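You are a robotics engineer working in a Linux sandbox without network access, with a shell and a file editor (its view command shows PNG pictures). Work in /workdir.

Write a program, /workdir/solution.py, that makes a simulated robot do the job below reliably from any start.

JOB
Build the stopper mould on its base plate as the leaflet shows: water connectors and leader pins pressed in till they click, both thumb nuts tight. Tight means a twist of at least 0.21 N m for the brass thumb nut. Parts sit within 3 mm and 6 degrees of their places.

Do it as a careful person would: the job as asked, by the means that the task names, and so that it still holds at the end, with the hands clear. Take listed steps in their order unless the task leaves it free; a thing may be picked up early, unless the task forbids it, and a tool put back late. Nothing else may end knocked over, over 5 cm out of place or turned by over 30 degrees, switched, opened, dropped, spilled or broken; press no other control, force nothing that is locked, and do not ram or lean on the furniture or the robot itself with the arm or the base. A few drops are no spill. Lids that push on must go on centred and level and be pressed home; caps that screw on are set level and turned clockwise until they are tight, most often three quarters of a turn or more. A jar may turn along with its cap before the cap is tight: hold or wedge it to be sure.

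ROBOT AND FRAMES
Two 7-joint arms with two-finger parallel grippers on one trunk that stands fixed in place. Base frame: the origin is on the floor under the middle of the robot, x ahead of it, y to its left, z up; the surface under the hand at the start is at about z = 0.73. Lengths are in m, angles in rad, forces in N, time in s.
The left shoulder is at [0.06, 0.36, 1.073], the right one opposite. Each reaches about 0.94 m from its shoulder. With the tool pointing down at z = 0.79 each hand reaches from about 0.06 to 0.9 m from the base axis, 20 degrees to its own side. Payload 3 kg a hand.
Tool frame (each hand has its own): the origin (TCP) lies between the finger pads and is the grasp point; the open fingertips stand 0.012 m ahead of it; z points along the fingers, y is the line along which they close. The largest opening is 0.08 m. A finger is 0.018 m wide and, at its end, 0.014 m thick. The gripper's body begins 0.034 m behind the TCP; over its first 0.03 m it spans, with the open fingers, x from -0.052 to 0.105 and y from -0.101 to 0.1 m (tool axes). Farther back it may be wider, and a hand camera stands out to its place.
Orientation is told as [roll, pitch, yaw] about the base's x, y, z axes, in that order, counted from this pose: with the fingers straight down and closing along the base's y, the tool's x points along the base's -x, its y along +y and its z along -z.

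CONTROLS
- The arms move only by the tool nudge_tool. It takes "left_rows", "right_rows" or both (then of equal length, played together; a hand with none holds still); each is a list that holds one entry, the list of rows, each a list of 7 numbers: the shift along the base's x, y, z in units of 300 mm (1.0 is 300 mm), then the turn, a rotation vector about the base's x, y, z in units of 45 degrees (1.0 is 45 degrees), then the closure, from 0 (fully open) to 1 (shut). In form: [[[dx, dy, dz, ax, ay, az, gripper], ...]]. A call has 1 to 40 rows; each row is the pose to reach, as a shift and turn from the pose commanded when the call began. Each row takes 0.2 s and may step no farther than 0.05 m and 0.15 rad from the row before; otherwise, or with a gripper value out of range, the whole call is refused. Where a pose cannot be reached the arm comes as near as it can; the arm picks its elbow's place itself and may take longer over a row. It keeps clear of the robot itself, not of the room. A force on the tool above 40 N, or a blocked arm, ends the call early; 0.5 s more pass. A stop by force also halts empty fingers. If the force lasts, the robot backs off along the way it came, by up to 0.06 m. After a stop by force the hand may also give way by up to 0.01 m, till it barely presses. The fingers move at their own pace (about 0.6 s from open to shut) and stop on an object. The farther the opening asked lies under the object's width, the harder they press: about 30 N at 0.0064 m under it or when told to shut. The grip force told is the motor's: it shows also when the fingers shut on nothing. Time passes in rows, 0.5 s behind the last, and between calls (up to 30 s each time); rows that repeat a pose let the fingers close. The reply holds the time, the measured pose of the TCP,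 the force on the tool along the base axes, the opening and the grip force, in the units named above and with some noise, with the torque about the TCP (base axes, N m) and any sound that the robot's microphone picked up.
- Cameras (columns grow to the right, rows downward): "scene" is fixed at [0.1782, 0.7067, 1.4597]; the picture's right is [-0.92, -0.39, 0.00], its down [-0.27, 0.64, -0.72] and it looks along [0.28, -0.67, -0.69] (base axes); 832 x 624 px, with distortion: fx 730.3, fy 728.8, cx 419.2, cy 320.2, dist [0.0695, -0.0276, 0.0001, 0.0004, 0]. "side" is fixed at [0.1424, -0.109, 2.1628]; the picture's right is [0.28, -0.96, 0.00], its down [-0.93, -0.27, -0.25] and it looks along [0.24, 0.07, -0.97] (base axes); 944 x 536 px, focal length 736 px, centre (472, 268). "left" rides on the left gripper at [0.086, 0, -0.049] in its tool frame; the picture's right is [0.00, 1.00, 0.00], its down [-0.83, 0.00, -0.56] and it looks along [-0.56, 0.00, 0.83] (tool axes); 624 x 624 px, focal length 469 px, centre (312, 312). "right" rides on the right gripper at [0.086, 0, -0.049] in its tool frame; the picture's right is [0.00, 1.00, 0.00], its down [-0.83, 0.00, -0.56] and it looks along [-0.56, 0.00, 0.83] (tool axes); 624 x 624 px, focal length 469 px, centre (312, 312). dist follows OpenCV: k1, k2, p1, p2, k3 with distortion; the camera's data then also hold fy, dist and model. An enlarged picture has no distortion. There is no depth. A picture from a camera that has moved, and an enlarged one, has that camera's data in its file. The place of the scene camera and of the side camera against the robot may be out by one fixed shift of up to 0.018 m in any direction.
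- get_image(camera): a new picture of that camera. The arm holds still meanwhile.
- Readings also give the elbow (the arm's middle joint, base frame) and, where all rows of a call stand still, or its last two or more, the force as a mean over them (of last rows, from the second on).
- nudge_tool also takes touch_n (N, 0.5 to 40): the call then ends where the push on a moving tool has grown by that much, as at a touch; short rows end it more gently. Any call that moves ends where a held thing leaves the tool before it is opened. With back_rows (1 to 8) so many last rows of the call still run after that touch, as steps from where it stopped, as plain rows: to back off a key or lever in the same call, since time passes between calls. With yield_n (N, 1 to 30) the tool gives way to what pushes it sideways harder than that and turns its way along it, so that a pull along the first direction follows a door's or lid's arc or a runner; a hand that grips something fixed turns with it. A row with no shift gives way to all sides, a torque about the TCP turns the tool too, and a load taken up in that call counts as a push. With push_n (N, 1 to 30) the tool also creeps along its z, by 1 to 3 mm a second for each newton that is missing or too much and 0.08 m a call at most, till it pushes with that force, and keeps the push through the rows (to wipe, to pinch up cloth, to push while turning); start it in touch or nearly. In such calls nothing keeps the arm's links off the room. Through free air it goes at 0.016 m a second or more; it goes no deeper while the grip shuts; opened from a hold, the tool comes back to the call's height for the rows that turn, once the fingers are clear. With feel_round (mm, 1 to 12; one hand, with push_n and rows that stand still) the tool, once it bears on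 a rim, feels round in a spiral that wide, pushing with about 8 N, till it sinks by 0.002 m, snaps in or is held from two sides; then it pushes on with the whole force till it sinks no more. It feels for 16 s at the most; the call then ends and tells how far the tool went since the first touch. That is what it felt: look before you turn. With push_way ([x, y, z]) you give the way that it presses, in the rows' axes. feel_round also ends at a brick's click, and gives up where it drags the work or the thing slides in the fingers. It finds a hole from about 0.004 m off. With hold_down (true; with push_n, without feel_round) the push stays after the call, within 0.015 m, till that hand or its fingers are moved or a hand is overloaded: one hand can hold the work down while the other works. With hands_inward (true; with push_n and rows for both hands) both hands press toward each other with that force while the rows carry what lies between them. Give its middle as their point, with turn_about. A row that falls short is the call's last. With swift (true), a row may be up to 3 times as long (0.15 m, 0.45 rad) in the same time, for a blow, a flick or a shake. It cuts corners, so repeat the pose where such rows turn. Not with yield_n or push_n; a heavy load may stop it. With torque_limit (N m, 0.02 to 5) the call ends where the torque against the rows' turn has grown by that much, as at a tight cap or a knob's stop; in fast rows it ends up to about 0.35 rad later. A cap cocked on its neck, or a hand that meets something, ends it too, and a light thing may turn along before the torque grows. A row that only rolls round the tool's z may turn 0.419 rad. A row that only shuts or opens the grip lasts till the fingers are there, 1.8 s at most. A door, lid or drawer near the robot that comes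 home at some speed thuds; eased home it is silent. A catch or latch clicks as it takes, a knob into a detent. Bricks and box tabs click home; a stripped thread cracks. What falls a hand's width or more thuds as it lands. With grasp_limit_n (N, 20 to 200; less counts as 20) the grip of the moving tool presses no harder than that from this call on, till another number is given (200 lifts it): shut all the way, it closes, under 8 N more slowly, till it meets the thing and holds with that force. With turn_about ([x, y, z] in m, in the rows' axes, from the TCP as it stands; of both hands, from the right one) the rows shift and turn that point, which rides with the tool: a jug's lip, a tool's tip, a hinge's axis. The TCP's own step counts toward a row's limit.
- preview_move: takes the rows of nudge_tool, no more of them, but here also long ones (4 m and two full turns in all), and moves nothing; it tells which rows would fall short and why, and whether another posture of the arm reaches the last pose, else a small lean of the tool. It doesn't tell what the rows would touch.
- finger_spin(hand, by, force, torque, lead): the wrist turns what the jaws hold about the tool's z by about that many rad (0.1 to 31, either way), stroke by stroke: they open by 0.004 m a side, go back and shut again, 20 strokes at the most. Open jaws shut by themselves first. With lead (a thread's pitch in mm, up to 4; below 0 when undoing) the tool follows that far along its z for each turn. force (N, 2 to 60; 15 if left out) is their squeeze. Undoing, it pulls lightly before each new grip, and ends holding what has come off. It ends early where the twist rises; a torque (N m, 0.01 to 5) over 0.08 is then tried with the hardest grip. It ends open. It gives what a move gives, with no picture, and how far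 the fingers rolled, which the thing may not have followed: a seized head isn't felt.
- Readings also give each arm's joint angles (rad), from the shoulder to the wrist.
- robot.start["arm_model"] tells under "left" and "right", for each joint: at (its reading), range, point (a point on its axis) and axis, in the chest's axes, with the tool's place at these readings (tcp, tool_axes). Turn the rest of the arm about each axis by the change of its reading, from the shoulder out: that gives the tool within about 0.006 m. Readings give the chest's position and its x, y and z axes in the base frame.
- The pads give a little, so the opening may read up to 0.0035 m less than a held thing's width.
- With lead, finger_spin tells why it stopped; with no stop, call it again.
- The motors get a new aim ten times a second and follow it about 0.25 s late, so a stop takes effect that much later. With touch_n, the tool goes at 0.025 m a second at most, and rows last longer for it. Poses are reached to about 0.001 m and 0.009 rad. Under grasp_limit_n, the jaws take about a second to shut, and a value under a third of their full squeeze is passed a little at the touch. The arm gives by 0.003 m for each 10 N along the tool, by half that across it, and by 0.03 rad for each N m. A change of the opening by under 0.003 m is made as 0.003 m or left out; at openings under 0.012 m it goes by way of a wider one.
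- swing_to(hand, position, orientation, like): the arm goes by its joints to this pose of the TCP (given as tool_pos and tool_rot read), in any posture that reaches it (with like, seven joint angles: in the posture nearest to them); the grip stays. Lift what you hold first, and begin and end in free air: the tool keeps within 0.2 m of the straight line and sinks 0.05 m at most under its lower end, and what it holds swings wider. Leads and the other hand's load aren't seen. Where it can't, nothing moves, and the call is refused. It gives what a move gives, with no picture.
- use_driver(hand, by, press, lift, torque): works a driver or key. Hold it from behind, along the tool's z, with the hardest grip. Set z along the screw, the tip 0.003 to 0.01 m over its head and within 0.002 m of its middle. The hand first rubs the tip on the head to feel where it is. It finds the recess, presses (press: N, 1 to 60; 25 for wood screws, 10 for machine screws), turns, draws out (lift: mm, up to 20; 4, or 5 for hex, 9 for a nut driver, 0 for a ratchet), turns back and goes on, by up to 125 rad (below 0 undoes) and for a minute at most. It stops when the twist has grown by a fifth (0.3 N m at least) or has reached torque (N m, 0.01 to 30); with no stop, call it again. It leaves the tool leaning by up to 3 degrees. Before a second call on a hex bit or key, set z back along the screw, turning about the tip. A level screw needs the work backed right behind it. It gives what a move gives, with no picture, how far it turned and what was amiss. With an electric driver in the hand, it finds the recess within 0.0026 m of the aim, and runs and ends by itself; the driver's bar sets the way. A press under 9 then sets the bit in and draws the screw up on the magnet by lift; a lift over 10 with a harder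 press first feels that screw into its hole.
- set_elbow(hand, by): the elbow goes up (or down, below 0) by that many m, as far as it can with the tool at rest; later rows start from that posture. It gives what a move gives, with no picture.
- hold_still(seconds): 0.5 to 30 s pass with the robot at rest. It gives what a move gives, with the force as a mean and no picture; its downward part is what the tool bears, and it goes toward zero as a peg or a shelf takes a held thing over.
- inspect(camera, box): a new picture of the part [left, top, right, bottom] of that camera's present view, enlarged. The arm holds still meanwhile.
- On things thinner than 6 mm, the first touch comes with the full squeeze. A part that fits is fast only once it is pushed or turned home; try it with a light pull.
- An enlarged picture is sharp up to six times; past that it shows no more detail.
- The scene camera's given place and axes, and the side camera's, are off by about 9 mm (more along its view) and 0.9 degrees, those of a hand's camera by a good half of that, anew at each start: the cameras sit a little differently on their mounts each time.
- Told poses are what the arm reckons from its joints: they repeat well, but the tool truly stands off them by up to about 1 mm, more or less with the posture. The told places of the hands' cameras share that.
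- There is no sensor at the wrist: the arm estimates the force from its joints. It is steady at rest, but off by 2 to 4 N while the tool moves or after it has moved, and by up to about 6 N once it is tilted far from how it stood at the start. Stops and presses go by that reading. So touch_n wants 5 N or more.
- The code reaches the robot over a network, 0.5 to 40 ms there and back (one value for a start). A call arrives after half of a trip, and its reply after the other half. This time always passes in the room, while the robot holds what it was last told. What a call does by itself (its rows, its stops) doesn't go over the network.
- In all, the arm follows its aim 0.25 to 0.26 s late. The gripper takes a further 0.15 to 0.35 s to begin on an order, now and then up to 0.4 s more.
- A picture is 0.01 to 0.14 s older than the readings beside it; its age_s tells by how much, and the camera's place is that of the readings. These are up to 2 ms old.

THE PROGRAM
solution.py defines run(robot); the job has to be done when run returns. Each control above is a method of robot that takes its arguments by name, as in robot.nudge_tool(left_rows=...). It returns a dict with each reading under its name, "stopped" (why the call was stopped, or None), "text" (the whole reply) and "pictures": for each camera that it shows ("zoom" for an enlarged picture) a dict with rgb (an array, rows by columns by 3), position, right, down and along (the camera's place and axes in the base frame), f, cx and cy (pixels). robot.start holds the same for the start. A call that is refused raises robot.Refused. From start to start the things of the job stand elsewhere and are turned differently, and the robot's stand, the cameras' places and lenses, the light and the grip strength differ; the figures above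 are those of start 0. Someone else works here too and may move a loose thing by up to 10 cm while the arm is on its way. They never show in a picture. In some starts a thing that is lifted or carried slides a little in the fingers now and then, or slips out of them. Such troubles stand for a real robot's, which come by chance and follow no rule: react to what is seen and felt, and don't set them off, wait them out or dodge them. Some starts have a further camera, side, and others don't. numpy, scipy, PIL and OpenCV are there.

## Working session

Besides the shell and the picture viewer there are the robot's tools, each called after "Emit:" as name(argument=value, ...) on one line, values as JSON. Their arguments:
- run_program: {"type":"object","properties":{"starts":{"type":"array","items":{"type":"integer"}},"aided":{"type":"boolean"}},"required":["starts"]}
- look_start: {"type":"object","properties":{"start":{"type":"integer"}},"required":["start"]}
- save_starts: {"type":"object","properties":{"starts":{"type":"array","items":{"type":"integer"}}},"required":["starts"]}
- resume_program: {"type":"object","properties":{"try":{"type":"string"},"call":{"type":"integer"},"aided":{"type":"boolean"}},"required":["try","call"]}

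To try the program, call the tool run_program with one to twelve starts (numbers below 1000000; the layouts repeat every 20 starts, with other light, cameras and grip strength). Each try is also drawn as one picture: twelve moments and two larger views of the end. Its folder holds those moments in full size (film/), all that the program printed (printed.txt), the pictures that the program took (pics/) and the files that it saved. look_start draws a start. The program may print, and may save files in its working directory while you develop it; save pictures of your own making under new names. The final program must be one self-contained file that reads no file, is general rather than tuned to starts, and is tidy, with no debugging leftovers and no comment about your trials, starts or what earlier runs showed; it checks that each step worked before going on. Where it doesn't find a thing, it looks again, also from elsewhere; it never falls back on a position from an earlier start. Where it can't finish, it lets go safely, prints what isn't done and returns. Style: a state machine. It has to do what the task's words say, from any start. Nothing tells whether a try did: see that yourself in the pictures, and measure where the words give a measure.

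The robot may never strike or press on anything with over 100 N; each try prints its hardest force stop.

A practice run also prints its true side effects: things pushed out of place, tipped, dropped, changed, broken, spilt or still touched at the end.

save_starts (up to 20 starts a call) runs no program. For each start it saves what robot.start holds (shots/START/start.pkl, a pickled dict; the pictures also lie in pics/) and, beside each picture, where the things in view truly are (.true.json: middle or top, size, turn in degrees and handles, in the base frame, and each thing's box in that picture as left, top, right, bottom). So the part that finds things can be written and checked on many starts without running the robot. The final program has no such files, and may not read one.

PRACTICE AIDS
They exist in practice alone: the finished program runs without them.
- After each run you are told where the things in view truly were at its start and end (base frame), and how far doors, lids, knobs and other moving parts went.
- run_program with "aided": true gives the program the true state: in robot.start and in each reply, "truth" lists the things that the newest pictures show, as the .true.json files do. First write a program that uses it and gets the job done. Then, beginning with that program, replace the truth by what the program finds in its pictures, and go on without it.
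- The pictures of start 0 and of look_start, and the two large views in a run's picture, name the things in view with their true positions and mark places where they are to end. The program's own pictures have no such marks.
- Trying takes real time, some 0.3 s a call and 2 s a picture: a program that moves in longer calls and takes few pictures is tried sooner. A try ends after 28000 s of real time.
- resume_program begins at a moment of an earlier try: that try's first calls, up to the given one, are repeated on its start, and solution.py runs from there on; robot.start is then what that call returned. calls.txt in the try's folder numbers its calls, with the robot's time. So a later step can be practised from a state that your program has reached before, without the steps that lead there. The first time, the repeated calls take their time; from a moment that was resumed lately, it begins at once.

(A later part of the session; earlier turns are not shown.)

```bash
cd /workdir; cat src/a_geom.py; sed -n 1,352p src/b_shapes.py
```

```text
"""Builds the stopper mould on its base plate, following the leaflet.

Lengths are in metres unless a name or comment says mm; poses are 4 x 4 matrices.
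"""
import contextlib
import copy
import functools
import itertools
from dataclasses import dataclass, replace

import cv2
import numpy as np
from scipy.optimize import least_squares
from scipy.spatial import cKDTree
from scipy.spatial.transform import Rotation

MM = 0.001
DEG = np.pi / 180
X, Y, Z = np.eye(3)


# ---------------------------------------------------------------- geometry

def rotation(vector):
    return cv2.Rodrigues(np.asarray(vector, float))[0]


def rotation_vector(matrix):
    return Rotation.from_matrix(matrix).as_rotvec()


def pose(turn=None, place=(0, 0, 0)):
    result = np.eye(4)
    if turn is not None:
        result[:3, :3] = turn
    result[:3, 3] = place
    return result


def shift(x=0.0, y=0.0, z=0.0):
    return pose(None, (x, y, z))


def spin(axis, angle):
    return pose(rotation(axis * angle))


def inverse(frame):
    return pose(frame[:3, :3].T, -frame[:3, :3].T @ frame[:3, 3])


def carry(frame, points):
    return np.asarray(points) @ frame[:3, :3].T + frame[:3, 3]


def unit(vectors):
    return vectors / (np.linalg.norm(vectors, axis=-1, keepdims=True) + 1e-12)


def heading(frame, axis=0):
    return np.arctan2(frame[1, axis], frame[0, axis])


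def gap(a, b):
    """Distance and angle between two poses."""
    return (np.linalg.norm(a[:3, 3] - b[:3, 3]),
            np.linalg.norm(rotation_vector(a[:3, :3] @ b[:3, :3].T)))


def align(a, b):
    """The smallest rotation that takes direction a to direction b."""
    axis = np.cross(a, b)
    return rotation(unit(axis) * np.arctan2(np.linalg.norm(axis), np.dot(a, b)))


DOWNWARD = pose(np.diag([-1.0, 1.0, -1.0]))


def tool_down(place, yaw=0.0, lean=0.0):
    """The tool pointing down; a positive lean raises its camera."""
    return shift(*place) @ spin(Z, yaw) @ spin(Y, lean) @ DOWNWARD


# ---------------------------------------------------------------- shapes

def circle(centre, radius, spacing):
    """Points and tangents of a level circle."""
    count = 4 * max(3, int(np.pi / 2 * radius / spacing))
    angles = np.arange(count) * 2 * np.pi / count
    outward = np.c_[np.cos(angles), np.sin(angles), np.zeros(count)]
    return np.hstack([centre + radius * outward, np.cross(Z, outward)])


def line(a, b, spacing):
    """Points and tangents of a straight edge."""
    a, b = np.asarray(a, float), np.asarray(b, float)
    count = max(1, int(np.linalg.norm(b - a) / spacing))
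    along = (np.arange(count)[:, None] + 0.5) / count
    return np.hstack([a + (b - a) * along, np.tile(unit(b - a), (count, 1))])


def trace(polygon, spacing):
    """Evenly spaced points round a polygon."""
    closed = np.vstack([polygon, polygon[:1]])
    way = np.r_[0, np.cumsum(np.linalg.norm(np.diff(closed, axis=0), axis=1))]
    stops = np.linspace(0, way[-1], int(np.clip(way[-1] / spacing, 12, 400)), endpoint=False)
    return np.stack([np.interp(stops, way, values) for values in closed.T], axis=1)


class Turned:
    """A body of revolution about z. The profile lists (height, radius) in mm."""

    SPACING = 1.2 * MM

    def __init__(self, profile, bore=0.0, reversible=False):
        self.profile = np.array(profile, float) * MM
        self.bore, self.reversible = bore * MM, reversible
        self.height, radius = self.profile.max(axis=0)
        self.half = np.array([radius, radius, self.height / 2])
        self.walls = np.array([[*a, *b] for a, b in itertools.pairwise(self.profile) if b[0] > a[0]])
        steps = [point for i, point in enumerate(self.profile) if i in (0, len(profile) - 1)
                 or point[0] in (self.profile[i - 1, 0], self.profile[i + 1, 0])]
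        self.rims = np.vstack([circle(Z * h, r, self.SPACING) for h, r in steps])
        self.mouths = [circle(Z * h, self.bore, self.SPACING) for h in (0, self.height)]

    def radius_at(self, height):
        return np.interp(height, *self.profile.T, left=0, right=0)

    def corners(self, margin):
        """Points that span the body, grown by a margin."""
        return np.vstack([circle(Z * (h + margin * (2 * h / self.height - 1)), r + margin, 4 * MM)[:, :3]
                          for h, r in self.profile])

    def surface(self):
        """Points all over the body, for keeping clear of it."""
        heights = np.linspace(0, self.height, int(self.height / (4 * MM)) + 2)
        rings = (*self.profile, *zip(heights, self.radius_at(heights)))
        return np.vstack([circle(Z * h, r, 2 * MM)[:, :3] for h, r in rings])

    def edges(self, eye):
        """The edges that show from a point, as rows of point and tangent."""
        distance = np.hypot(*eye[:2]) + 1e-9
        toward = np.array([*eye[:2] / distance, 0])
        across = np.cross(Z, toward)
        found = [self.rims]
        for h0, r0, h1, r1 in self.walls:
            cosine = (r0 + (r1 - r0) / (h1 - h0) * (eye[2] - h0)) / distance
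            for side in (1, -1) if abs(cosine) < 0.9 else ():
                outward = cosine * toward + side * np.sqrt(1 - cosine ** 2) * across
                found.append(line(Z * h0 + r0 * outward, Z * h1 + r1 * outward, self.SPACING))
        if self.bore and not 0 < eye[2] < self.height:
            found.append(self.mouths[int(eye[2] > 0)])
        found = np.vstack(found)
        mouth = np.hypot(found[:, 0], found[:, 1]) < self.bore + 1e-6
        return found[mouth | ~self.hides(found[:, :3], eye)]

    def hides(self, points, eye):
        """Which points lie behind the body, seen from the eye."""
        ray = (eye - points)[:, None]
        start = points[:, None]
        h0, r0, h1, r1 = self.walls.T
        ends = (np.stack([h0 + 0.2 * MM, h1 - 0.2 * MM])[:, None] - start[..., 2]) / (ray[..., 2] + 1e-12)
        first, last = np.maximum(ends.min(0), 0), np.minimum(ends.max(0), 1)
        nearest = -np.sum(start[..., :2] * ray[..., :2], -1) / (np.sum(ray[..., :2] ** 2, -1) + 1e-12)
        at = start + ray * np.clip(nearest, first, last)[..., None]
        radius = r0 + (r1 - r0) * (at[..., 2] - h0) / (h1 - h0)
        return np.any((first < last) & (np.hypot(at[..., 0], at[..., 1]) < radius - 0.25 * MM), axis=1)

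    def skin(self, eye, low, high):
        """Points of the surface between two heights that face the eye."""
        heights, angles = np.meshgrid(np.linspace(low, high, 7)[1:-1], np.arange(12) * np.pi / 6)
        outward = np.c_[np.cos(angles.ravel()), np.sin(angles.ravel()), np.zeros(angles.size)]
        points = outward * self.radius_at(heights.ravel())[:, None] + Z * heights.ravel()[:, None]
        found = [points[np.sum(unit(eye - points) * outward, axis=1) > 0.3]]
        for end, facing in ((0, eye[2] < 0), (-1, eye[2] > self.height)):
            h, r = self.profile[end]
            if facing and low <= h <= high:
                found.append(circle(Z * h, (r + self.bore) / 2, 2 * MM)[:, :3])
        found = np.vstack(found)
        return found[~self.hides(found, eye)]

    def attitudes(self):
        """The ways in which it can rest on a level surface."""
        result = {"upright": pose()}
        h, r = self.profile.T
        if not self.reversible and self.height < 15 * r[-1]:
            result["inverted"] = shift(z=self.height) @ spin(X, np.pi)
        ahead = h > self.height / 2
        slope = max(np.min((r[i] - r[~ahead]) / (h[i] - h[~ahead])) for i in np.flatnonzero(ahead))
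        lying = spin(Y, np.pi / 2 - np.arctan(slope)) @ shift(z=-self.height / 2)
        result["lying"] = shift(z=-carry(lying, np.c_[r, 0 * r, h])[:, 2].min()) @ lying
        return result

    def resting_up(self, up):
        """Which way is up, in its own axes, once it has sunk into the attitude nearest to this one."""
        rise = min((1, -1, self.attitudes()["lying"][2, 2]), key=lambda z: abs(np.arcsin(z) - np.arcsin(0.999 * up[2])))
        return unit(up * [1, 1, 0]) * np.sqrt(1 - rise ** 2) + Z * rise


class Polished(Turned):
    """A slim steel body. It mirrors the bench, so its outline is faint; but streaks of light run along it."""

    def streaks(self, eye):
        """Lines along the shank, then lines beyond each end, where the streaks stop."""
        across = unit(np.cross(Z, eye)) * self.profile[-1, 1]
        spans = ((10 * MM, self.height - 3 * MM, 0.7), (-13 * MM, -3 * MM, 1.3), (self.height + 3 * MM, self.height + 13 * MM, 1.3))
        return [np.stack([line(Z * low + side * across, Z * high + side * across, 3 * MM) for side in (-width, 0, width)])
                for low, high, width in spans]


class Block:
    """A box standing on z = 0 with holes along x, given as (x, radius of the rim) in mm."""

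    SPACING = 2.5 * MM

    def __init__(self, size, holes=(), blind=(), floors=()):
        self.half = np.array(size) * MM / 2
        self.height, self.reversible = 2 * self.half[2], not blind and not floors
        self.holes = [(s * x * MM, r * MM) for x, r in (*holes, *blind) for s in ((1, -1) if x else (1,))]
        through = [(s * x * MM, r * MM) for x, r in (*holes, *floors) for s in ((1, -1) if x else (1,))]
        self.mouths = [np.vstack([np.zeros((0, 6))] + [circle([x, 0, z], r, 2 * MM) for x, r in found])
                       for z, found in ((0, through), (self.height, self.holes))]
        self.sides = []
        for along, a, b in ((0, 1, 2), (1, 0, 2), (2, 0, 1)):
            for sa, sb in itertools.product((1, -1), repeat=2):
                na, nb = np.eye(3)[a] * sa, np.eye(3)[b] * sb
                middle = (na + nb + Z) * self.half
                reach = np.eye(3)[along] * self.half
                self.sides.append((middle, na, nb, line(middle - reach, middle + reach, self.SPACING)))

    def corners(self, margin):
        return np.array(list(itertools.product((1, -1), repeat=3))) * (self.half + margin) + Z * self.half

    def surface(self):
        grid = np.stack(np.meshgrid(*(np.linspace(-1, 1, int(h / (3 * MM)) + 2) for h in self.half)), -1)
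        rim = trace(np.array([(1, 1, 2), (1, -1, 2), (-1, -1, 2), (-1, 1, 2)]) * self.half, 1.5 * MM)
        return np.vstack([(grid[np.abs(grid).max(axis=-1) == 1] + Z) * self.half, rim])

    def edges(self, eye):
        found = [edge for middle, na, nb, edge in self.sides
                 if max(unit(eye - middle) @ na, unit(eye - middle) @ nb) > 0.08]
        if not 0 < eye[2] < self.height:
            found.append(self.mouths[int(eye[2] > 0)])
        return np.vstack([np.zeros((0, 6))] + found)

    def hides(self, points, eye):
        half = self.half - 0.3 * MM
        ends = (np.stack([-half, half])[:, None] + Z * self.half - points) / (eye - points + 1e-12)
        return np.maximum(ends.min(0).max(1), 0) < np.minimum(ends.max(0).min(1), 1)

    def skin(self, eye, low, high):
        grid = np.array(list(itertools.product(np.linspace(-0.85, 0.85, 8), (-0.7, 0.7))))
        found = []
        for axis, sign in itertools.product(range(3), (1, -1)):
            points = (np.insert(grid, axis, sign, axis=1) + Z) * self.half
            if unit(eye - points.mean(axis=0))[axis] * sign > 0.4:
                found.append(points)
        return np.vstack([np.zeros((0, 3))] + found)

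    def attitudes(self):
        result = {"upright": pose()}
        if not self.reversible:
            result["inverted"] = shift(z=self.height) @ spin(X, np.pi)
        if self.half[2] > 0.4 * self.half.max():
            result["lying"] = shift(z=self.half[0]) @ spin(Y, np.pi / 2) @ shift(z=-self.half[2])
            result["sideways"] = shift(z=self.half[1]) @ spin(X, np.pi / 2) @ shift(z=-self.half[2])
        return result

    def resting_up(self, up):
        return np.sign(up) * (np.abs(up) == np.abs(up).max())


class Assembly:
    """The base plate with its posts, and the parts on it as (shape, pose). The origin is on the plate's
    face, midway between the posts; x runs along them toward the IN port, y toward the ports."""

    PORTS = np.array([[34, 58, 0], [-34, 58, 0]]) * MM
    SLAB = (Block((244, 122, 16)), shift(0, 17 * MM, -16 * MM))
    POSTS = [(shape, shift(x=side * x * MM)) for side in (1, -1) for x, shape in (
        (86, Turned([(0, 5), (101, 5), (102, 4)])), (50, Turned([(0, 6), (48.5, 6), (50, 4.5)])))]

    def __init__(self, parts=()):
        self.members = [self.SLAB, *self.POSTS, *parts]

    def edges(self, eye):
        found = [circle(port, 13 * MM, 1.5 * MM) for port in self.PORTS]
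        for shape, frame in self.members:
            edges = shape.edges(carry(inverse(frame), eye))[::1 if isinstance(shape, Block) else 2]
            found.append(np.hstack([carry(frame, edges[:, :3]), edges[:, 3:] @ frame[:3, :3].T]))
        found = np.vstack(found)
        found = found[found[:, 2] > -1e-6]
        return found[~self.hides(found[:, :3], eye)]

    def hides(self, points, eye):
        return np.any([shape.hides(carry(inverse(frame), points), carry(inverse(frame), eye))
                       for shape, frame in self.members], axis=0)

    def surface(self):
        return np.vstack([carry(frame, shape.surface()) for shape, frame in self.members])


@dataclass(frozen=True, eq=False)
class Kind:
    """A kind of thing. Its paint lists (colour, lowest height, highest height), and
    the fingertips go as far as 'grip' under its top; all in mm."""

    name: str
    shape: object
    paint: tuple = ()
    grip: float = 0.0
    count: int = 1
    rests: str = "upright"


CONNECTOR = Turned([(0, 3.9), (1.1, 5), (12, 5), (12, 8.3), (12.7, 8.8), (27.3, 8.8), (28, 8.3), (28, 4.5),
                    (32.8, 4.5), (33.8, 3.5), (35, 3.5), (36, 4.5), (40.5, 4.5), (41, 4)])
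CONNECTOR_BORE = Turned([(40.9, 2.7), (41, 2.7)])
BLUE_CONNECTOR, RED_CONNECTOR = (
    Kind(f"{colour} connector", CONNECTOR, ((colour, 12, 28), ("brass", 1, 12), ("brass", 28, 40)), 10.5, 1, "lying")
    for colour in ("blue", "red"))
EJECTOR_PLATE = Kind("black ejector plate", Block((128, 56, 14), [(50, 7.6)], [(0, 8.3), (26, 8.3)]),
                     (("black", 0, 14),), 10)
EJECTOR_PIN = Kind("ejector pin", Polished([(0, 7), (6, 7), (6, 4), (87, 4), (88, 3)]), (("steel", 12, 88),), 18, 3)
PIN_TIP = Turned(EJECTOR_PIN.shape.profile[-2:] / MM)
RETAINER_PLATE = Kind("red retainer plate", Block((128, 56, 10), [(0, 5.9), (26, 5.9), (50, 7.6)]),
                      (("red", 0, 10),), 7.3)
SPRING = Kind("return spring", Turned([(0, 12.5), (2.5, 12.5), (2.5, 11.3), (22, 11.3), (22, 12.5), (24.5, 12.5)],
                                      6.5, True), (("yellow", 0, 24.5),), 9, 2)
RISER = Kind("riser block", Block((40, 56, 50), [(0, 7)]), (("green", 0, 50),), 13, 2)
CORE_PLATE = Kind("silver core plate", Block((212, 56, 18), [(86, 6.8)], [(0, 11.9), (26, 11.9), (50, 7.2)],
                                             [(0, 5.7), (26, 5.7)]), (("steel", 0, 18),), 14)
LEADER_PIN = Kind("leader pin", Turned([(0, 4.8), (1.2, 6), (13, 6), (13, 8), (21.6, 8), (21.6, 7.6), (22.7, 6),
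                                        (37, 6), (41, 4)]), (("jet", 0, 41),), 16, 2, "lying")
CORE = Kind("copper core", Turned([(0, 11), (6, 11), (6, 8.6), (32.5, 7.7), (34, 6.3)], 4.3),
            (("copper", 0, 34),), 16, 3)
CLAMP_PLATE = Kind("blue clamp plate", Block((212, 56, 10), [(0, 10.1), (26, 10.1), (50, 9.7), (86, 6.8)]),
                   (("blue", 0, 10),), 7.3)
NUT = Kind("thumb nut", Turned([(0, 9), (12, 9), (15, 13.8), (27, 13.8), (28, 13)], 5.6), (("brass", 0, 28),), 9, 2)
PIN_RACK = Kind("pin rack", Block((124, 34, 16), blind=[(0, 8.3), (45, 8.3)]), (("cream", 0, 16),))
LONG_RACK = Kind("long rack", Block((178, 34, 16), blind=[(24, 6.6), (72, 6.6)]), (("cream", 0, 16),))
BASE_PLATE = Kind("base plate", Assembly.SLAB[0])
PIN_POCKETS = [shift(x * MM, 0, 5 * MM) for x in (-45, 0, 45)]


@dataclass(frozen=True)
class Step:
    """One part's place on the base plate, and the height at which its foot meets what guides it; in mm."""

    kind: Kind
    x: float
    y: float
    z: float
    mouth: float
    finish: str = "lay"

    @property
    def place(self):
        return shift(self.x * MM, self.y * MM, self.z * MM)


STEPS = (
    Step(BLUE_CONNECTOR, 34, 58, -12, 0, "press"),
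    Step(RED_CONNECTOR, -34, 58, -12, 0, "press"),
    Step(EJECTOR_PLATE, 0, 0, 0, 50),
    *(Step(EJECTOR_PIN, x, 0, 8, 14) for x in (0, 26, -26)),
    Step(RETAINER_PLATE, 0, 0, 14, 96),
    *(Step(SPRING, x, 0, 24, 50) for x in (50, -50)),
    *(Step(RISER, x, 0, 0, 102) for x in (86, -86)),
    Step(CORE_PLATE, 0, 0, 50, 102),
    *(Step(LEADER_PIN, x, 0, 55, 68, "press") for x in (50, -50)),
    *(Step(CORE, x, 0, 62, 96) for x in (0, 26, -26)),
    Step(CLAMP_PLATE, 0, 0, 68, 102),
    *(Step(NUT, x, 0, 78, 102, "screw") for x in (86, -86)),
)
PARTS = tuple(dict.fromkeys(step.kind for step in STEPS))


@dataclass(eq=False)
class Thing:
    """One thing on the bench, and how well the pictures bore it out."""

    kind: Kind
    frame: np.ndarray
    score: float = 0.0

    @property
    def middle(self):
        return carry(self.frame, Z * self.kind.shape.half)

    @property
    def top(self):
        return carry(self.frame, self.kind.shape.corners(0))[:, 2].max()

    @property
    def bottom(self):
        return carry(self.frame, self.kind.shape.corners(0))[:, 2].min()

    @property
    def up(self):
        return self.kind.shape.resting_up(self.frame[2, :3])

    @property
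    def lies(self):
        return abs(self.up[2]) < 0.9

    @property
    def stands(self):
        return self.up[2] >= 0.9

    @property
    def has_heading(self):
        return self.lies or isinstance(self.kind.shape, Block)

    def turned(self, turn):
        """The thing after a rotation about its middle."""
        return Thing(self.kind, pose(turn, self.middle) @ shift(*-self.middle) @ self.frame)

    def straightened(self):
        """The thing as it would rest if nothing tilted it."""
        return self.turned(align(self.frame[:3, :3] @ self.up, Z))

    def footprint(self, margin=0.0):
        """The outline seen from above, as a convex polygon."""
        corners = carry(self.frame, self.kind.shape.corners(margin))
        return cv2.convexHull(corners[:, :2].astype(np.float32))[:, 0]

    def matches(self, other):
        """Whether another is of the same kind, and at about the same spot."""
        return self.kind is other.kind and np.linalg.norm((self.middle - other.middle)[:2]) < 0.02

    def encloses(self, points, margin):
        half = self.kind.shape.half
        return np.all(np.abs(carry(inverse(self.frame), points) - Z * half) < half + margin, axis=-1)
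```

```bash
cd /workdir && cut -c1-220 runs/035_start61/log.txt; cat src/c_vision.py
```

```text
== #237 take 1 red connector left>right aside=False
    swing refused left True to [ 0.29 -0.36  0.93] [ 1.05  0.67  0.25  1.56 -0.17  0.67 -3.21] from [-0.43 -0.39 -0.2   2.4  -0.08  1.13 -0.58]
    swing refused left False to [ 0.29 -0.36  0.93] [ 1.05  0.67  0.25  1.56 -0.17  0.67 -3.21] from [ 0.56 -0.55  0.18  2.78 -0.06  0.82 -1.55]
    #243 t=358 nudge_tool left {'touch_n': 10} z=0.8152 F=[-1.6, -1.5, -0.1] w=0.046 g=0.1  
    #244 take: score 0.90 edges 0.90 moved [-0.07  0.89  0.  ] turn 0.3
    #246 t=362 nudge_tool left {'touch_n': 8} z=0.7454 F=[0.6, -0.7, 2.5] w=0.026 g=0.1  
    #247 t=363 nudge_tool left {} z=0.7453 F=[0.6, -0.6, 2.5] w=0.0166 g=42.2  
    #250 t=367 nudge_tool left {'touch_n': 20} z=0.7821 F=[0.5, -0.5, 0.6] w=0.0165 g=42.0  
  - #252 hand_over
    #258 held: near 0.72 far 0.72 [1.01 0.87] shift [ 0.06  1.01 -0.27] turn 0.8
    #260 t=385 nudge_tool right {'touch_n': 8} z=1.0191 F=[3.9, 0.6, 0.1] w=0.0215 g=0.1  
    #261 t=386 nudge_tool right {} z=1.0191 F=[4.0, 0.7, 0.2] w=0.0077 g=42.1  
    #262 t=387 nudge_tool left {} z=1.0087 F=[-1.2, -4.5, 1.3] w=0.0295 g=0.1  
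  - #263 carry_over
    #266 t=400 nudge_tool right {'touch_n': 8} z=0.802 F=[-0.2, 0.7, 1.1] w=0.0077 g=42.2  
  - #266 insert
    #267 held: near 0.79 far 0.80 [1.56 0.37] shift [0.49 1.46 0.27] turn 0.3
    #268 t=402 nudge_tool right {'touch_n': 10} z=0.802 F=[0.3, 0.6, 0.0] w=0.0077 g=42.3  
    #269 t=404 nudge_tool right {'touch_n': 10} z=0.7846 F=[-0.8, -0.8, 3.9] w=0.0077 g=42.3  
    short 8.6
  - #269 press
    press [-0.1  0.2 -2.3] F=[-0.5 -1.1  5.2]
    press [ 0.  -0.1 -3.6] F=[-2.2  0.   8.8]
    press [-0.1 -0.2 -4. ] F=[-1.2  0.7 12. ]
    press [ 0.1 -0.2 -7.1] F=[-1.1  0.2 10. ]
    #274 t=411 nudge_tool right {} z=0.776 F=[-1.7, -1.4, 15.0] w=0.0077 g=41.9  {'heard': 'snap'}
    press [-0.2 -0.2 -8.6] F=[-1.7 -1.4 15. ]
  - #275 let_go
    #276 t=413 nudge_tool right {} z=0.776 F=[0.1, 0.9, 0.6] w=0.0167 g=0.0  
  - #277 check
    #278 check: score 0.91 shift [-0.   -0.1   0.19] tilt 0.1 base [ 0.28 -0.63  0.68]

# ---------------------------------------------------------------- vision

LUMA_CHROMA = np.array([[0.3, 0.5, 0.2], [0.7, -0.7, 0.0], [0.4, 0.4, -0.8]], np.float32)
HUES = {"red": (2, 14), "copper": (20, 13), "brass": (43, 13), "yellow": (50, 12),
        "green": (135, 30), "blue": (216, 24)}
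DARKS = {"black": 0.95, "jet": 0.6}


def sample(image, pixels, mode=cv2.INTER_LINEAR):
    pixels = np.atleast_3d(pixels).astype(np.float32)
    return cv2.remap(image, pixels[..., 0], pixels[..., 1], mode)


def bearings(tensor, faint):
    """The directions of the edges in a structure tensor, as vectors at twice their angle, of length up to 1."""
    xx, xy, yy = np.moveaxis(tensor, -1, 0)
    strength = np.sqrt(xx + yy) + 1e-3
    return np.dstack([yy - xx, -2 * xy]) / (strength * (strength + faint))[..., None]


def structure(image, blur):
    """The structure tensor (xx, xy, yy) of a picture's colour gradient."""
    image = cv2.GaussianBlur(cv2.transform(image, LUMA_CHROMA / 32), (0, 0), blur)
    dx, dy = cv2.Scharr(image, -1, 1, 0), cv2.Scharr(image, -1, 0, 1)
    return cv2.merge([cv2.transform(product, np.ones((1, 3))) for product in (dx * dx, dx * dy, dy * dy)])


class View:
    """One picture of a hand's camera. 'screens' are the (shape, pose) that stand in its way."""

    def __init__(self, picture, mount, white, screens=()):
        axes = np.c_[picture["right"], picture["down"], picture["along"]]
        self.told = pose(Rotation.from_matrix(axes).as_matrix(), picture["position"])
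        self.camera = self.told @ mount
        self.focal = picture["f"]
        self.centre = np.array([picture["cx"], picture["cy"]]) - 0.5
        self.rgb, self.white = np.ascontiguousarray(picture["rgb"], np.uint8), white.astype(np.float32)
        self.size = np.array(self.rgb.shape[1::-1])
        self.screens = list(screens)
        self.heeded = np.full(self.rgb.shape[:2], 255, np.uint8)
        self.level = np.median(self.image)
        self.faint = max(2.5, 3 * np.sqrt(np.median(self.tensor[..., 0] + self.tensor[..., 2])))

    @property
    def image(self):
        return cv2.transform(np.float32(self.rgb), np.diag(1 / self.white))

    @property
    @functools.lru_cache(maxsize=6)
    def tensor(self):
        """The heeded edges. They take much memory, so only those of the last few views are kept."""
        return structure(self.image, 0.7) * cv2.merge([np.float32(self.heeded) / 255] * 3)

    def heeding(self, mask):
        """The view with its edges counted only as far as a mask (0 to 1) says."""
        view = copy.copy(self)
        view.heeded = np.uint8(self.heeded * mask)
        return view

    def since(self, earlier):
        """The view as far as its fine detail differs from that of an earlier one from about the same place."""
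        def detail(view):
            shades = np.log(cv2.GaussianBlur(view.image, (0, 0), 0.9) + 0.3 * view.level) @ LUMA_CHROMA.T
            return shades - cv2.GaussianBlur(shades, (0, 0), 2.5)

        def energy(image):
            return cv2.GaussianBlur(np.sum(image ** 2, axis=2), (0, 0), 2)

        now, before = detail(self), detail(earlier)
        greys = [np.uint8(np.clip(128 + 400 * image[..., 0], 0, 255)) for image in (now, before)]
        flow = np.clip(cv2.calcOpticalFlowFarneback(*greys, None, 0.5, 2, 61, 6, 5, 1.1, 0), -8, 8)
        before = sample(before, np.dstack(np.meshgrid(*map(np.arange, self.size))) + flow, cv2.INTER_CUBIC)
        change = energy(now - before)
        new = np.clip(change / (4 * np.median(change) + 0.2 * energy(before)) - 1, 0, 1)
        return self.heeding(cv2.dilate(new, np.ones((3, 3))))

    def apart_from(self, solids):
        """The view without the edges of some known (shape, pose), and without all of the round ones."""
        mask = np.ones_like(self.heeded)
        for shape, frame in solids:
            if isinstance(shape, Turned):
                cv2.fillConvexPoly(mask, np.rint(self.outline(shape, frame, 0)).astype(np.int32), 0)
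            reach = 1.3 * MM * self.scale(frame[:3, 3])
            _, pixels, normals = self.edges_of(shape, frame)
            along = normals[:, ::-1] * [reach, -reach]
            cv2.polylines(mask, np.rint(np.stack([pixels - along, pixels + along], axis=1)).astype(np.int32),
                          False, 0, int(np.clip(1.5 * reach, 3, 15)))
        return self.heeding(mask)

    @property
    def eye(self):
        return self.camera[:3, 3]

    def project(self, points):
        local = (points - self.eye) @ self.camera[:3, :3]
        return self.centre + self.focal * local[..., :2] / np.maximum(local[..., 2:], 0.01)

    def on_level(self, pixels, height):
        rays = np.insert((pixels - self.centre) / self.focal, 2, 1, axis=-1) @ self.camera[:3, :3].T
        return self.eye + rays * (height - self.eye[2]) / np.minimum(rays[..., 2:], -0.05)

    def shows(self, points, others=()):
        """Which points lie in the picture with nothing in front of them."""
        pixels = self.project(points)
        shown = np.all((pixels > 5) & (pixels < self.size - 6), axis=1)
        for shape, frame in (*self.screens, *others):
            if shown.any():
                local = inverse(frame)
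                shown[shown] = ~shape.hides(carry(local, points[shown]), carry(local, self.eye))
        return shown

    def edges_of(self, shape, frame, others=()):
        """A shape's edge points in this view, with their pixels and normals."""
        edges = shape.edges(carry(inverse(frame), self.eye))
        points = carry(frame, edges[:, :3])
        shown = self.shows(points, others)
        points, tangents = points[shown], edges[shown, 3:] @ frame[:3, :3].T
        pixels = self.project(points)
        along = unit(self.project(points + 1e-4 * tangents) - pixels)
        return points, pixels, np.c_[along[:, 1], -along[:, 0]]

    def edge_strength(self, pixels, normals, offsets):
        """How clearly (0 to 1) an edge of the right direction shows at offsets along each normal."""
        tensor = sample(self.tensor, pixels[:, None] + normals[:, None] * offsets[:, None], cv2.INTER_CUBIC)
        nx, ny = normals.T[:, :, None]
        across = tensor[..., 0] * nx ** 2 + 2 * tensor[..., 1] * nx * ny + tensor[..., 2] * ny ** 2
        strength = np.sqrt(np.maximum(4 * across - 3 * (tensor[..., 0] + tensor[..., 2]), 0))
        return strength / (strength + self.faint)

    def outline(self, shape, frame, margin):
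        """The convex polygon that a shape, grown by a margin, covers in the picture."""
        return cv2.convexHull(self.project(carry(frame, shape.corners(margin))).astype(np.float32))[:, 0]

    def colour_at(self, colour, pixels):
        return colour_match(colour, sample(self.rgb, np.clip(pixels, 0, self.size - 1)[None]) / self.white, self.level)[0]

    def scale(self, point):
        """Pixels for each metre at a point."""
        return self.focal / max((point - self.eye) @ self.camera[:3, 2], 0.02)


class EdgeSearch:
    """The edges that a view shows near a shape's expected ones."""

    def __init__(self, view, shape, frame, reach, others=()):
        self.view = view
        self.points, self.pixels, self.normals = view.edges_of(shape, frame, others)
        self.scale = view.scale(frame[:3, 3])
        self.reach = max(reach * self.scale, 2.0)
        offsets = np.arange(-np.ceil(self.reach) - 1, np.ceil(self.reach) + 1.1, 0.5 if self.reach < 12 else 1)
        if not len(self.points):
            self.peaks = self.places = np.zeros((0, 1))
            return
        strength = view.edge_strength(self.pixels, self.normals, offsets)
        before, at, after = strength[:, :-2], strength[:, 1:-1], strength[:, 2:]
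        self.peaks = np.where((at >= before) & (at > after) & (at > 0.35), at, 0)
        self.places = offsets[1:-1] + (offsets[1] - offsets[0]) * np.clip(
            0.5 * (before - after) / np.minimum(before - 2 * at + after, -1e-6), -1, 1)

    def match(self, expected, width):
        """For each point the offset of the likeliest edge, and its weight."""
        weights = self.peaks ** 2 * np.exp(-0.5 * ((self.places - expected[:, None]) / width) ** 2)
        best = np.arange(len(weights)), weights.argmax(axis=1)
        return self.places[best], weights[best]

    def slopes(self, origin):
        """How each point's offset changes as the shape shifts and turns about an origin."""
        turn = self.view.camera[:3, :3]
        depth = (self.points - self.view.eye) @ turn[:, 2]
        forward = -np.sum((self.pixels - self.view.centre) * self.normals, axis=1)
        by_shift = np.c_[self.normals * self.view.focal, forward] / depth[:, None] @ turn.T
        return np.hstack([by_shift, np.cross(self.points - origin, by_shift)])


def freedoms(shifts=(), turns=()):
    """Ways in which a pose may be off, from (direction, how much) pairs."""
    return np.array([[*np.multiply(*s), 0, 0, 0] for s in shifts] + [[0, 0, 0, *np.multiply(*t)] for t in turns]).T


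def fit(shape, frame, views, ways, reach, others=(), pivot=None):
    """Moves a shape, in the given ways, till its edges lie on those of the views."""
    pivot = frame[:3, 3] if pivot is None else pivot
    amounts = np.zeros(ways.shape[1])

    def moved():
        twist = ways @ amounts
        return pose(rotation(twist[3:]), pivot + twist[:3]) @ shift(*-pivot) @ frame

    for span in (reach, reach / 2, reach / 4):
        searches = [EdgeSearch(view, shape, moved(), span, others) for view in views]
        searches = [(s, s.slopes(pivot) @ ways) for s in searches if len(s.points) > 5]
        start = amounts.copy()
        for narrowing in (0.7, 0.5, 0.35, 0.25, 0.2):
            normal, gradient = np.eye(len(amounts)), -amounts
            for search, slopes in searches:
                expected = slopes @ (amounts - start)
                width = max(search.reach * narrowing, 1.0)
                found, weights = search.match(expected, width)
                weighted = slopes.T * weights / (4 * width ** 2)
                normal = normal + weighted @ slopes
                gradient = gradient + weighted @ (found - expected)
            amounts = amounts + np.linalg.solve(normal, gradient)
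    return moved()


def promise(shape, frames, views, blur, others=()):
    """How well, roughly, the views' edges suit each of many like poses of a shape."""
    merits = np.zeros(len(frames))
    for view in views:
        eye = carry(inverse(frames[0]), view.eye)
        edges = shape.edges(eye)
        edges = edges[view.shows(carry(frames[0], edges[:, :3]), others)]
        if len(edges):
            edges = edges[::len(edges) // 150 + 1]
            weights = rarity(edges[:, 3:]) / len(edges)
            for lines, weight in zip(shape.streaks(eye), (0.35, -0.1, -0.1)) if isinstance(shape, Polished) else ():
                lines = lines.reshape(-1, 6)
                edges = np.vstack([edges, lines])
                weights = np.r_[weights, view.shows(carry(frames[0], lines[:, :3]), others) * weight / len(lines)]
            field = cv2.GaussianBlur(bearings(view.tensor, view.faint), (0, 0), blur * view.scale(frames[0, :3, 3]))
            for some in np.array_split(np.arange(len(frames)), 10):
                start, end = (view.project(points @ frames[some, :3, :3].transpose(0, 2, 1) + frames[some, None, :3, 3])
                              for points in (edges[:, :3], edges[:, :3] + 1e-4 * edges[:, 3:]))
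                x, y = np.moveaxis(unit(end - start), -1, 0)
                found = sample(field, start)
                merits[some] += (found[..., 0] * (x * x - y * y) + found[..., 1] * 2 * x * y) @ weights
    return merits


def rarity(directions):
    """Weights of mean 1 under which edges count the less, the more of them have the same direction."""
    weights = np.maximum(np.sum(np.abs(directions @ directions.T) > 0.97, axis=1), 4) ** -0.5
    return weights / weights.mean()


def support(shape, frame, views, tolerance, others=(), even=False):
    """The share of a shape's edges that the views bear out, and how many points say so.
    If it is to be even, one long straight edge doesn't make up for the rest."""
    shares = [np.zeros(0)]
    for view in views:
        search = EdgeSearch(view, shape, frame, 2 * tolerance, others)
        if len(search.points):
            weights = search.match(np.zeros(len(search.points)), max(tolerance * search.scale, 0.8))[1]
            shown = np.minimum(weights / 0.5, 1)
            shares.append(min(shown, shown * rarity(search.normals), key=np.sum) if even else shown)
    shares = np.concatenate(shares)
    return shares.sum() / (len(shares) + 5), len(shares)


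def streakiness(shape, frame, view, others):
    """How much more clearly streaks run along a polished shape than beyond its ends."""
    shares = []
    for lines in shape.streaks(carry(inverse(frame), view.eye)):
        left, middle, right = carry(frame, lines[..., :3])
        shown = view.shows(middle, others)
        across = view.project(right) - view.project(left)
        offsets = np.linspace(-0.65, 0.65, 25) * np.linalg.norm(across[0])
        strength = view.edge_strength(view.project(middle), unit(across), offsets).max(axis=1)
        shares.append(np.minimum(strength[shown] ** 2 / 0.5, 1).sum() / (shown.sum() + 1))
    return shares[0] - np.mean(shares[1:])


def likeness(shape, frame, view, others):
    """How well a view bears out a shape's edges, evenly counted, and its streaks; and how many points say so."""
    share, count = support(shape, frame, [view], 0.6 * MM, others, even=True)
    if isinstance(shape, Polished) and count:
        share = max(share, (share + streakiness(shape, frame, view, others)) / 2)
    return share, count


def colour_match(colour, rgb, level):
    """How well (0 to 1) white-balanced pixels suit a named colour."""
    hue, saturation, value = np.moveaxis(cv2.cvtColor(np.atleast_3d(rgb), cv2.COLOR_RGB2HSV), -1, 0)
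    chroma = saturation * value / level
    if colour in DARKS:
        return np.clip(2.5 * (1 - value / level / DARKS[colour]), 0, 1) * (chroma < 0.2)
    if colour == "steel":
        return np.clip((value / level - 0.4) / 0.3, 0, 1) * (saturation < 0.2)
    if colour == "cream":
        return (value > level) * (saturation < 0.4) * 1.0
    middle, spread = HUES[colour]
    off = np.abs((hue - middle + 180) % 360 - 180) / spread
    match = np.clip(2 - 1.3 * off, 0, 1) * np.clip((saturation - 0.15) / 0.15, 0, 1) * np.clip(chroma / 0.15, 0, 1)
    return np.maximum(match, 0.45 * (value > 225)) if colour in ("brass", "copper") else match


def paint_match(kind, frame, view, others=()):
    """How well the worst of a thing's colours shows where it should, less how its main one shows around it."""
    shares = []
    for colour, low, high in kind.paint:
        points = carry(frame, kind.shape.skin(carry(inverse(frame), view.eye), low * MM, high * MM))
        points = points[view.shows(points, others)]
        if len(points):
            shares.append(view.colour_at(colour, view.project(points)).mean())
    around = view.colour_at(kind.paint[0][0], trace(view.outline(kind.shape, frame, 6 * MM), 3)).mean()
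    return min(shares, default=0.0) - around * (kind.paint[0][0] != "steel")


def find_ports(view, height):
    """The base plate's pose from its blue and red rings, or None."""
    rings = []
    for colour in ("blue", "red"):
        mask = colour_match(colour, cv2.GaussianBlur(view.image, (0, 0), 0.8), view.level) > 0.4
        found = []
        for contour in cv2.findContours(mask.astype(np.uint8), cv2.RETR_EXTERNAL, cv2.CHAIN_APPROX_NONE)[0]:
            points = view.on_level(contour[:, 0].astype(float), height)
            radii = np.linalg.norm(points - points.mean(axis=0), axis=1)
            if 10 * MM < radii.mean() < 16 * MM and radii.std() < 1.5 * MM:
                found.append(points.mean(axis=0))
        rings.append(found)
    blue_port, red_port = Assembly.PORTS
    for blue, red in itertools.product(*rings):
        if abs(np.linalg.norm(blue - red) - np.linalg.norm(blue_port - red_port)) < 6 * MM:
            turn = rotation(Z * np.arctan2(*(blue - red)[1::-1]))
            return pose(turn, (blue + red) / 2) @ shift(*-(blue_port + red_port) / 2)
    return None


def calibrate(views, base):
    """Finds the base plate's pose and how each camera sits on its mount.

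    'views' holds for each hand its pictures of the plate. Returns the pose and the mounts."""
    shape = Assembly()
    spread = np.array([0.02, 0.02, 0.01, 0.05] + [0.005, 0.005, 0.005, 0.01, 0.01, 0.01] * len(views))

    def apply(values):
        mounts = {}
        for side, six in zip(views, values[4:].reshape(-1, 6)):
            mounts[side] = pose(rotation(six[3:]), six[:3])
            for view in views[side]:
                view.camera = view.told @ mounts[side]
        return shift(*values[:3]) @ base @ spin(Z, values[3]), mounts

    def misfit(values):
        frame = apply(values)[0]
        return np.concatenate([weights * np.sum((view.project(carry(frame, points)) - pixels) * normals, axis=1)
                               for view, points, pixels, normals, weights in marks] + [values / spread])

    marks = []
    for view in itertools.chain(*views.values()):
        rough = find_ports(view, base[2, 3])
        rough = base if rough is None or gap(rough, base)[0] > 0.04 else rough
        anyhow = freedoms([(axis, 0.01) for axis in (X, Y, Z)], [(axis, 0.03) for axis in (X, Y, Z)])
        frame = fit(shape, fit(shape, rough, [view], anyhow, 8 * MM), [view], anyhow, 3 * MM)
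        if support(shape, frame, [view], 0.5 * MM)[0] > 0.45:
            search = EdgeSearch(view, shape, frame, MM)
            offsets, weights = search.match(np.zeros(len(search.points)), 1.0)
            marks.append((view, carry(inverse(frame), search.points),
                          search.pixels + search.normals * offsets[:, None], search.normals, weights / 8))
    if any(sum(mark[0] in own for mark in marks) < 4 for own in views.values()):
        return None
    return apply(least_squares(misfit, np.zeros(len(spread)), x_scale=spread).x)
```

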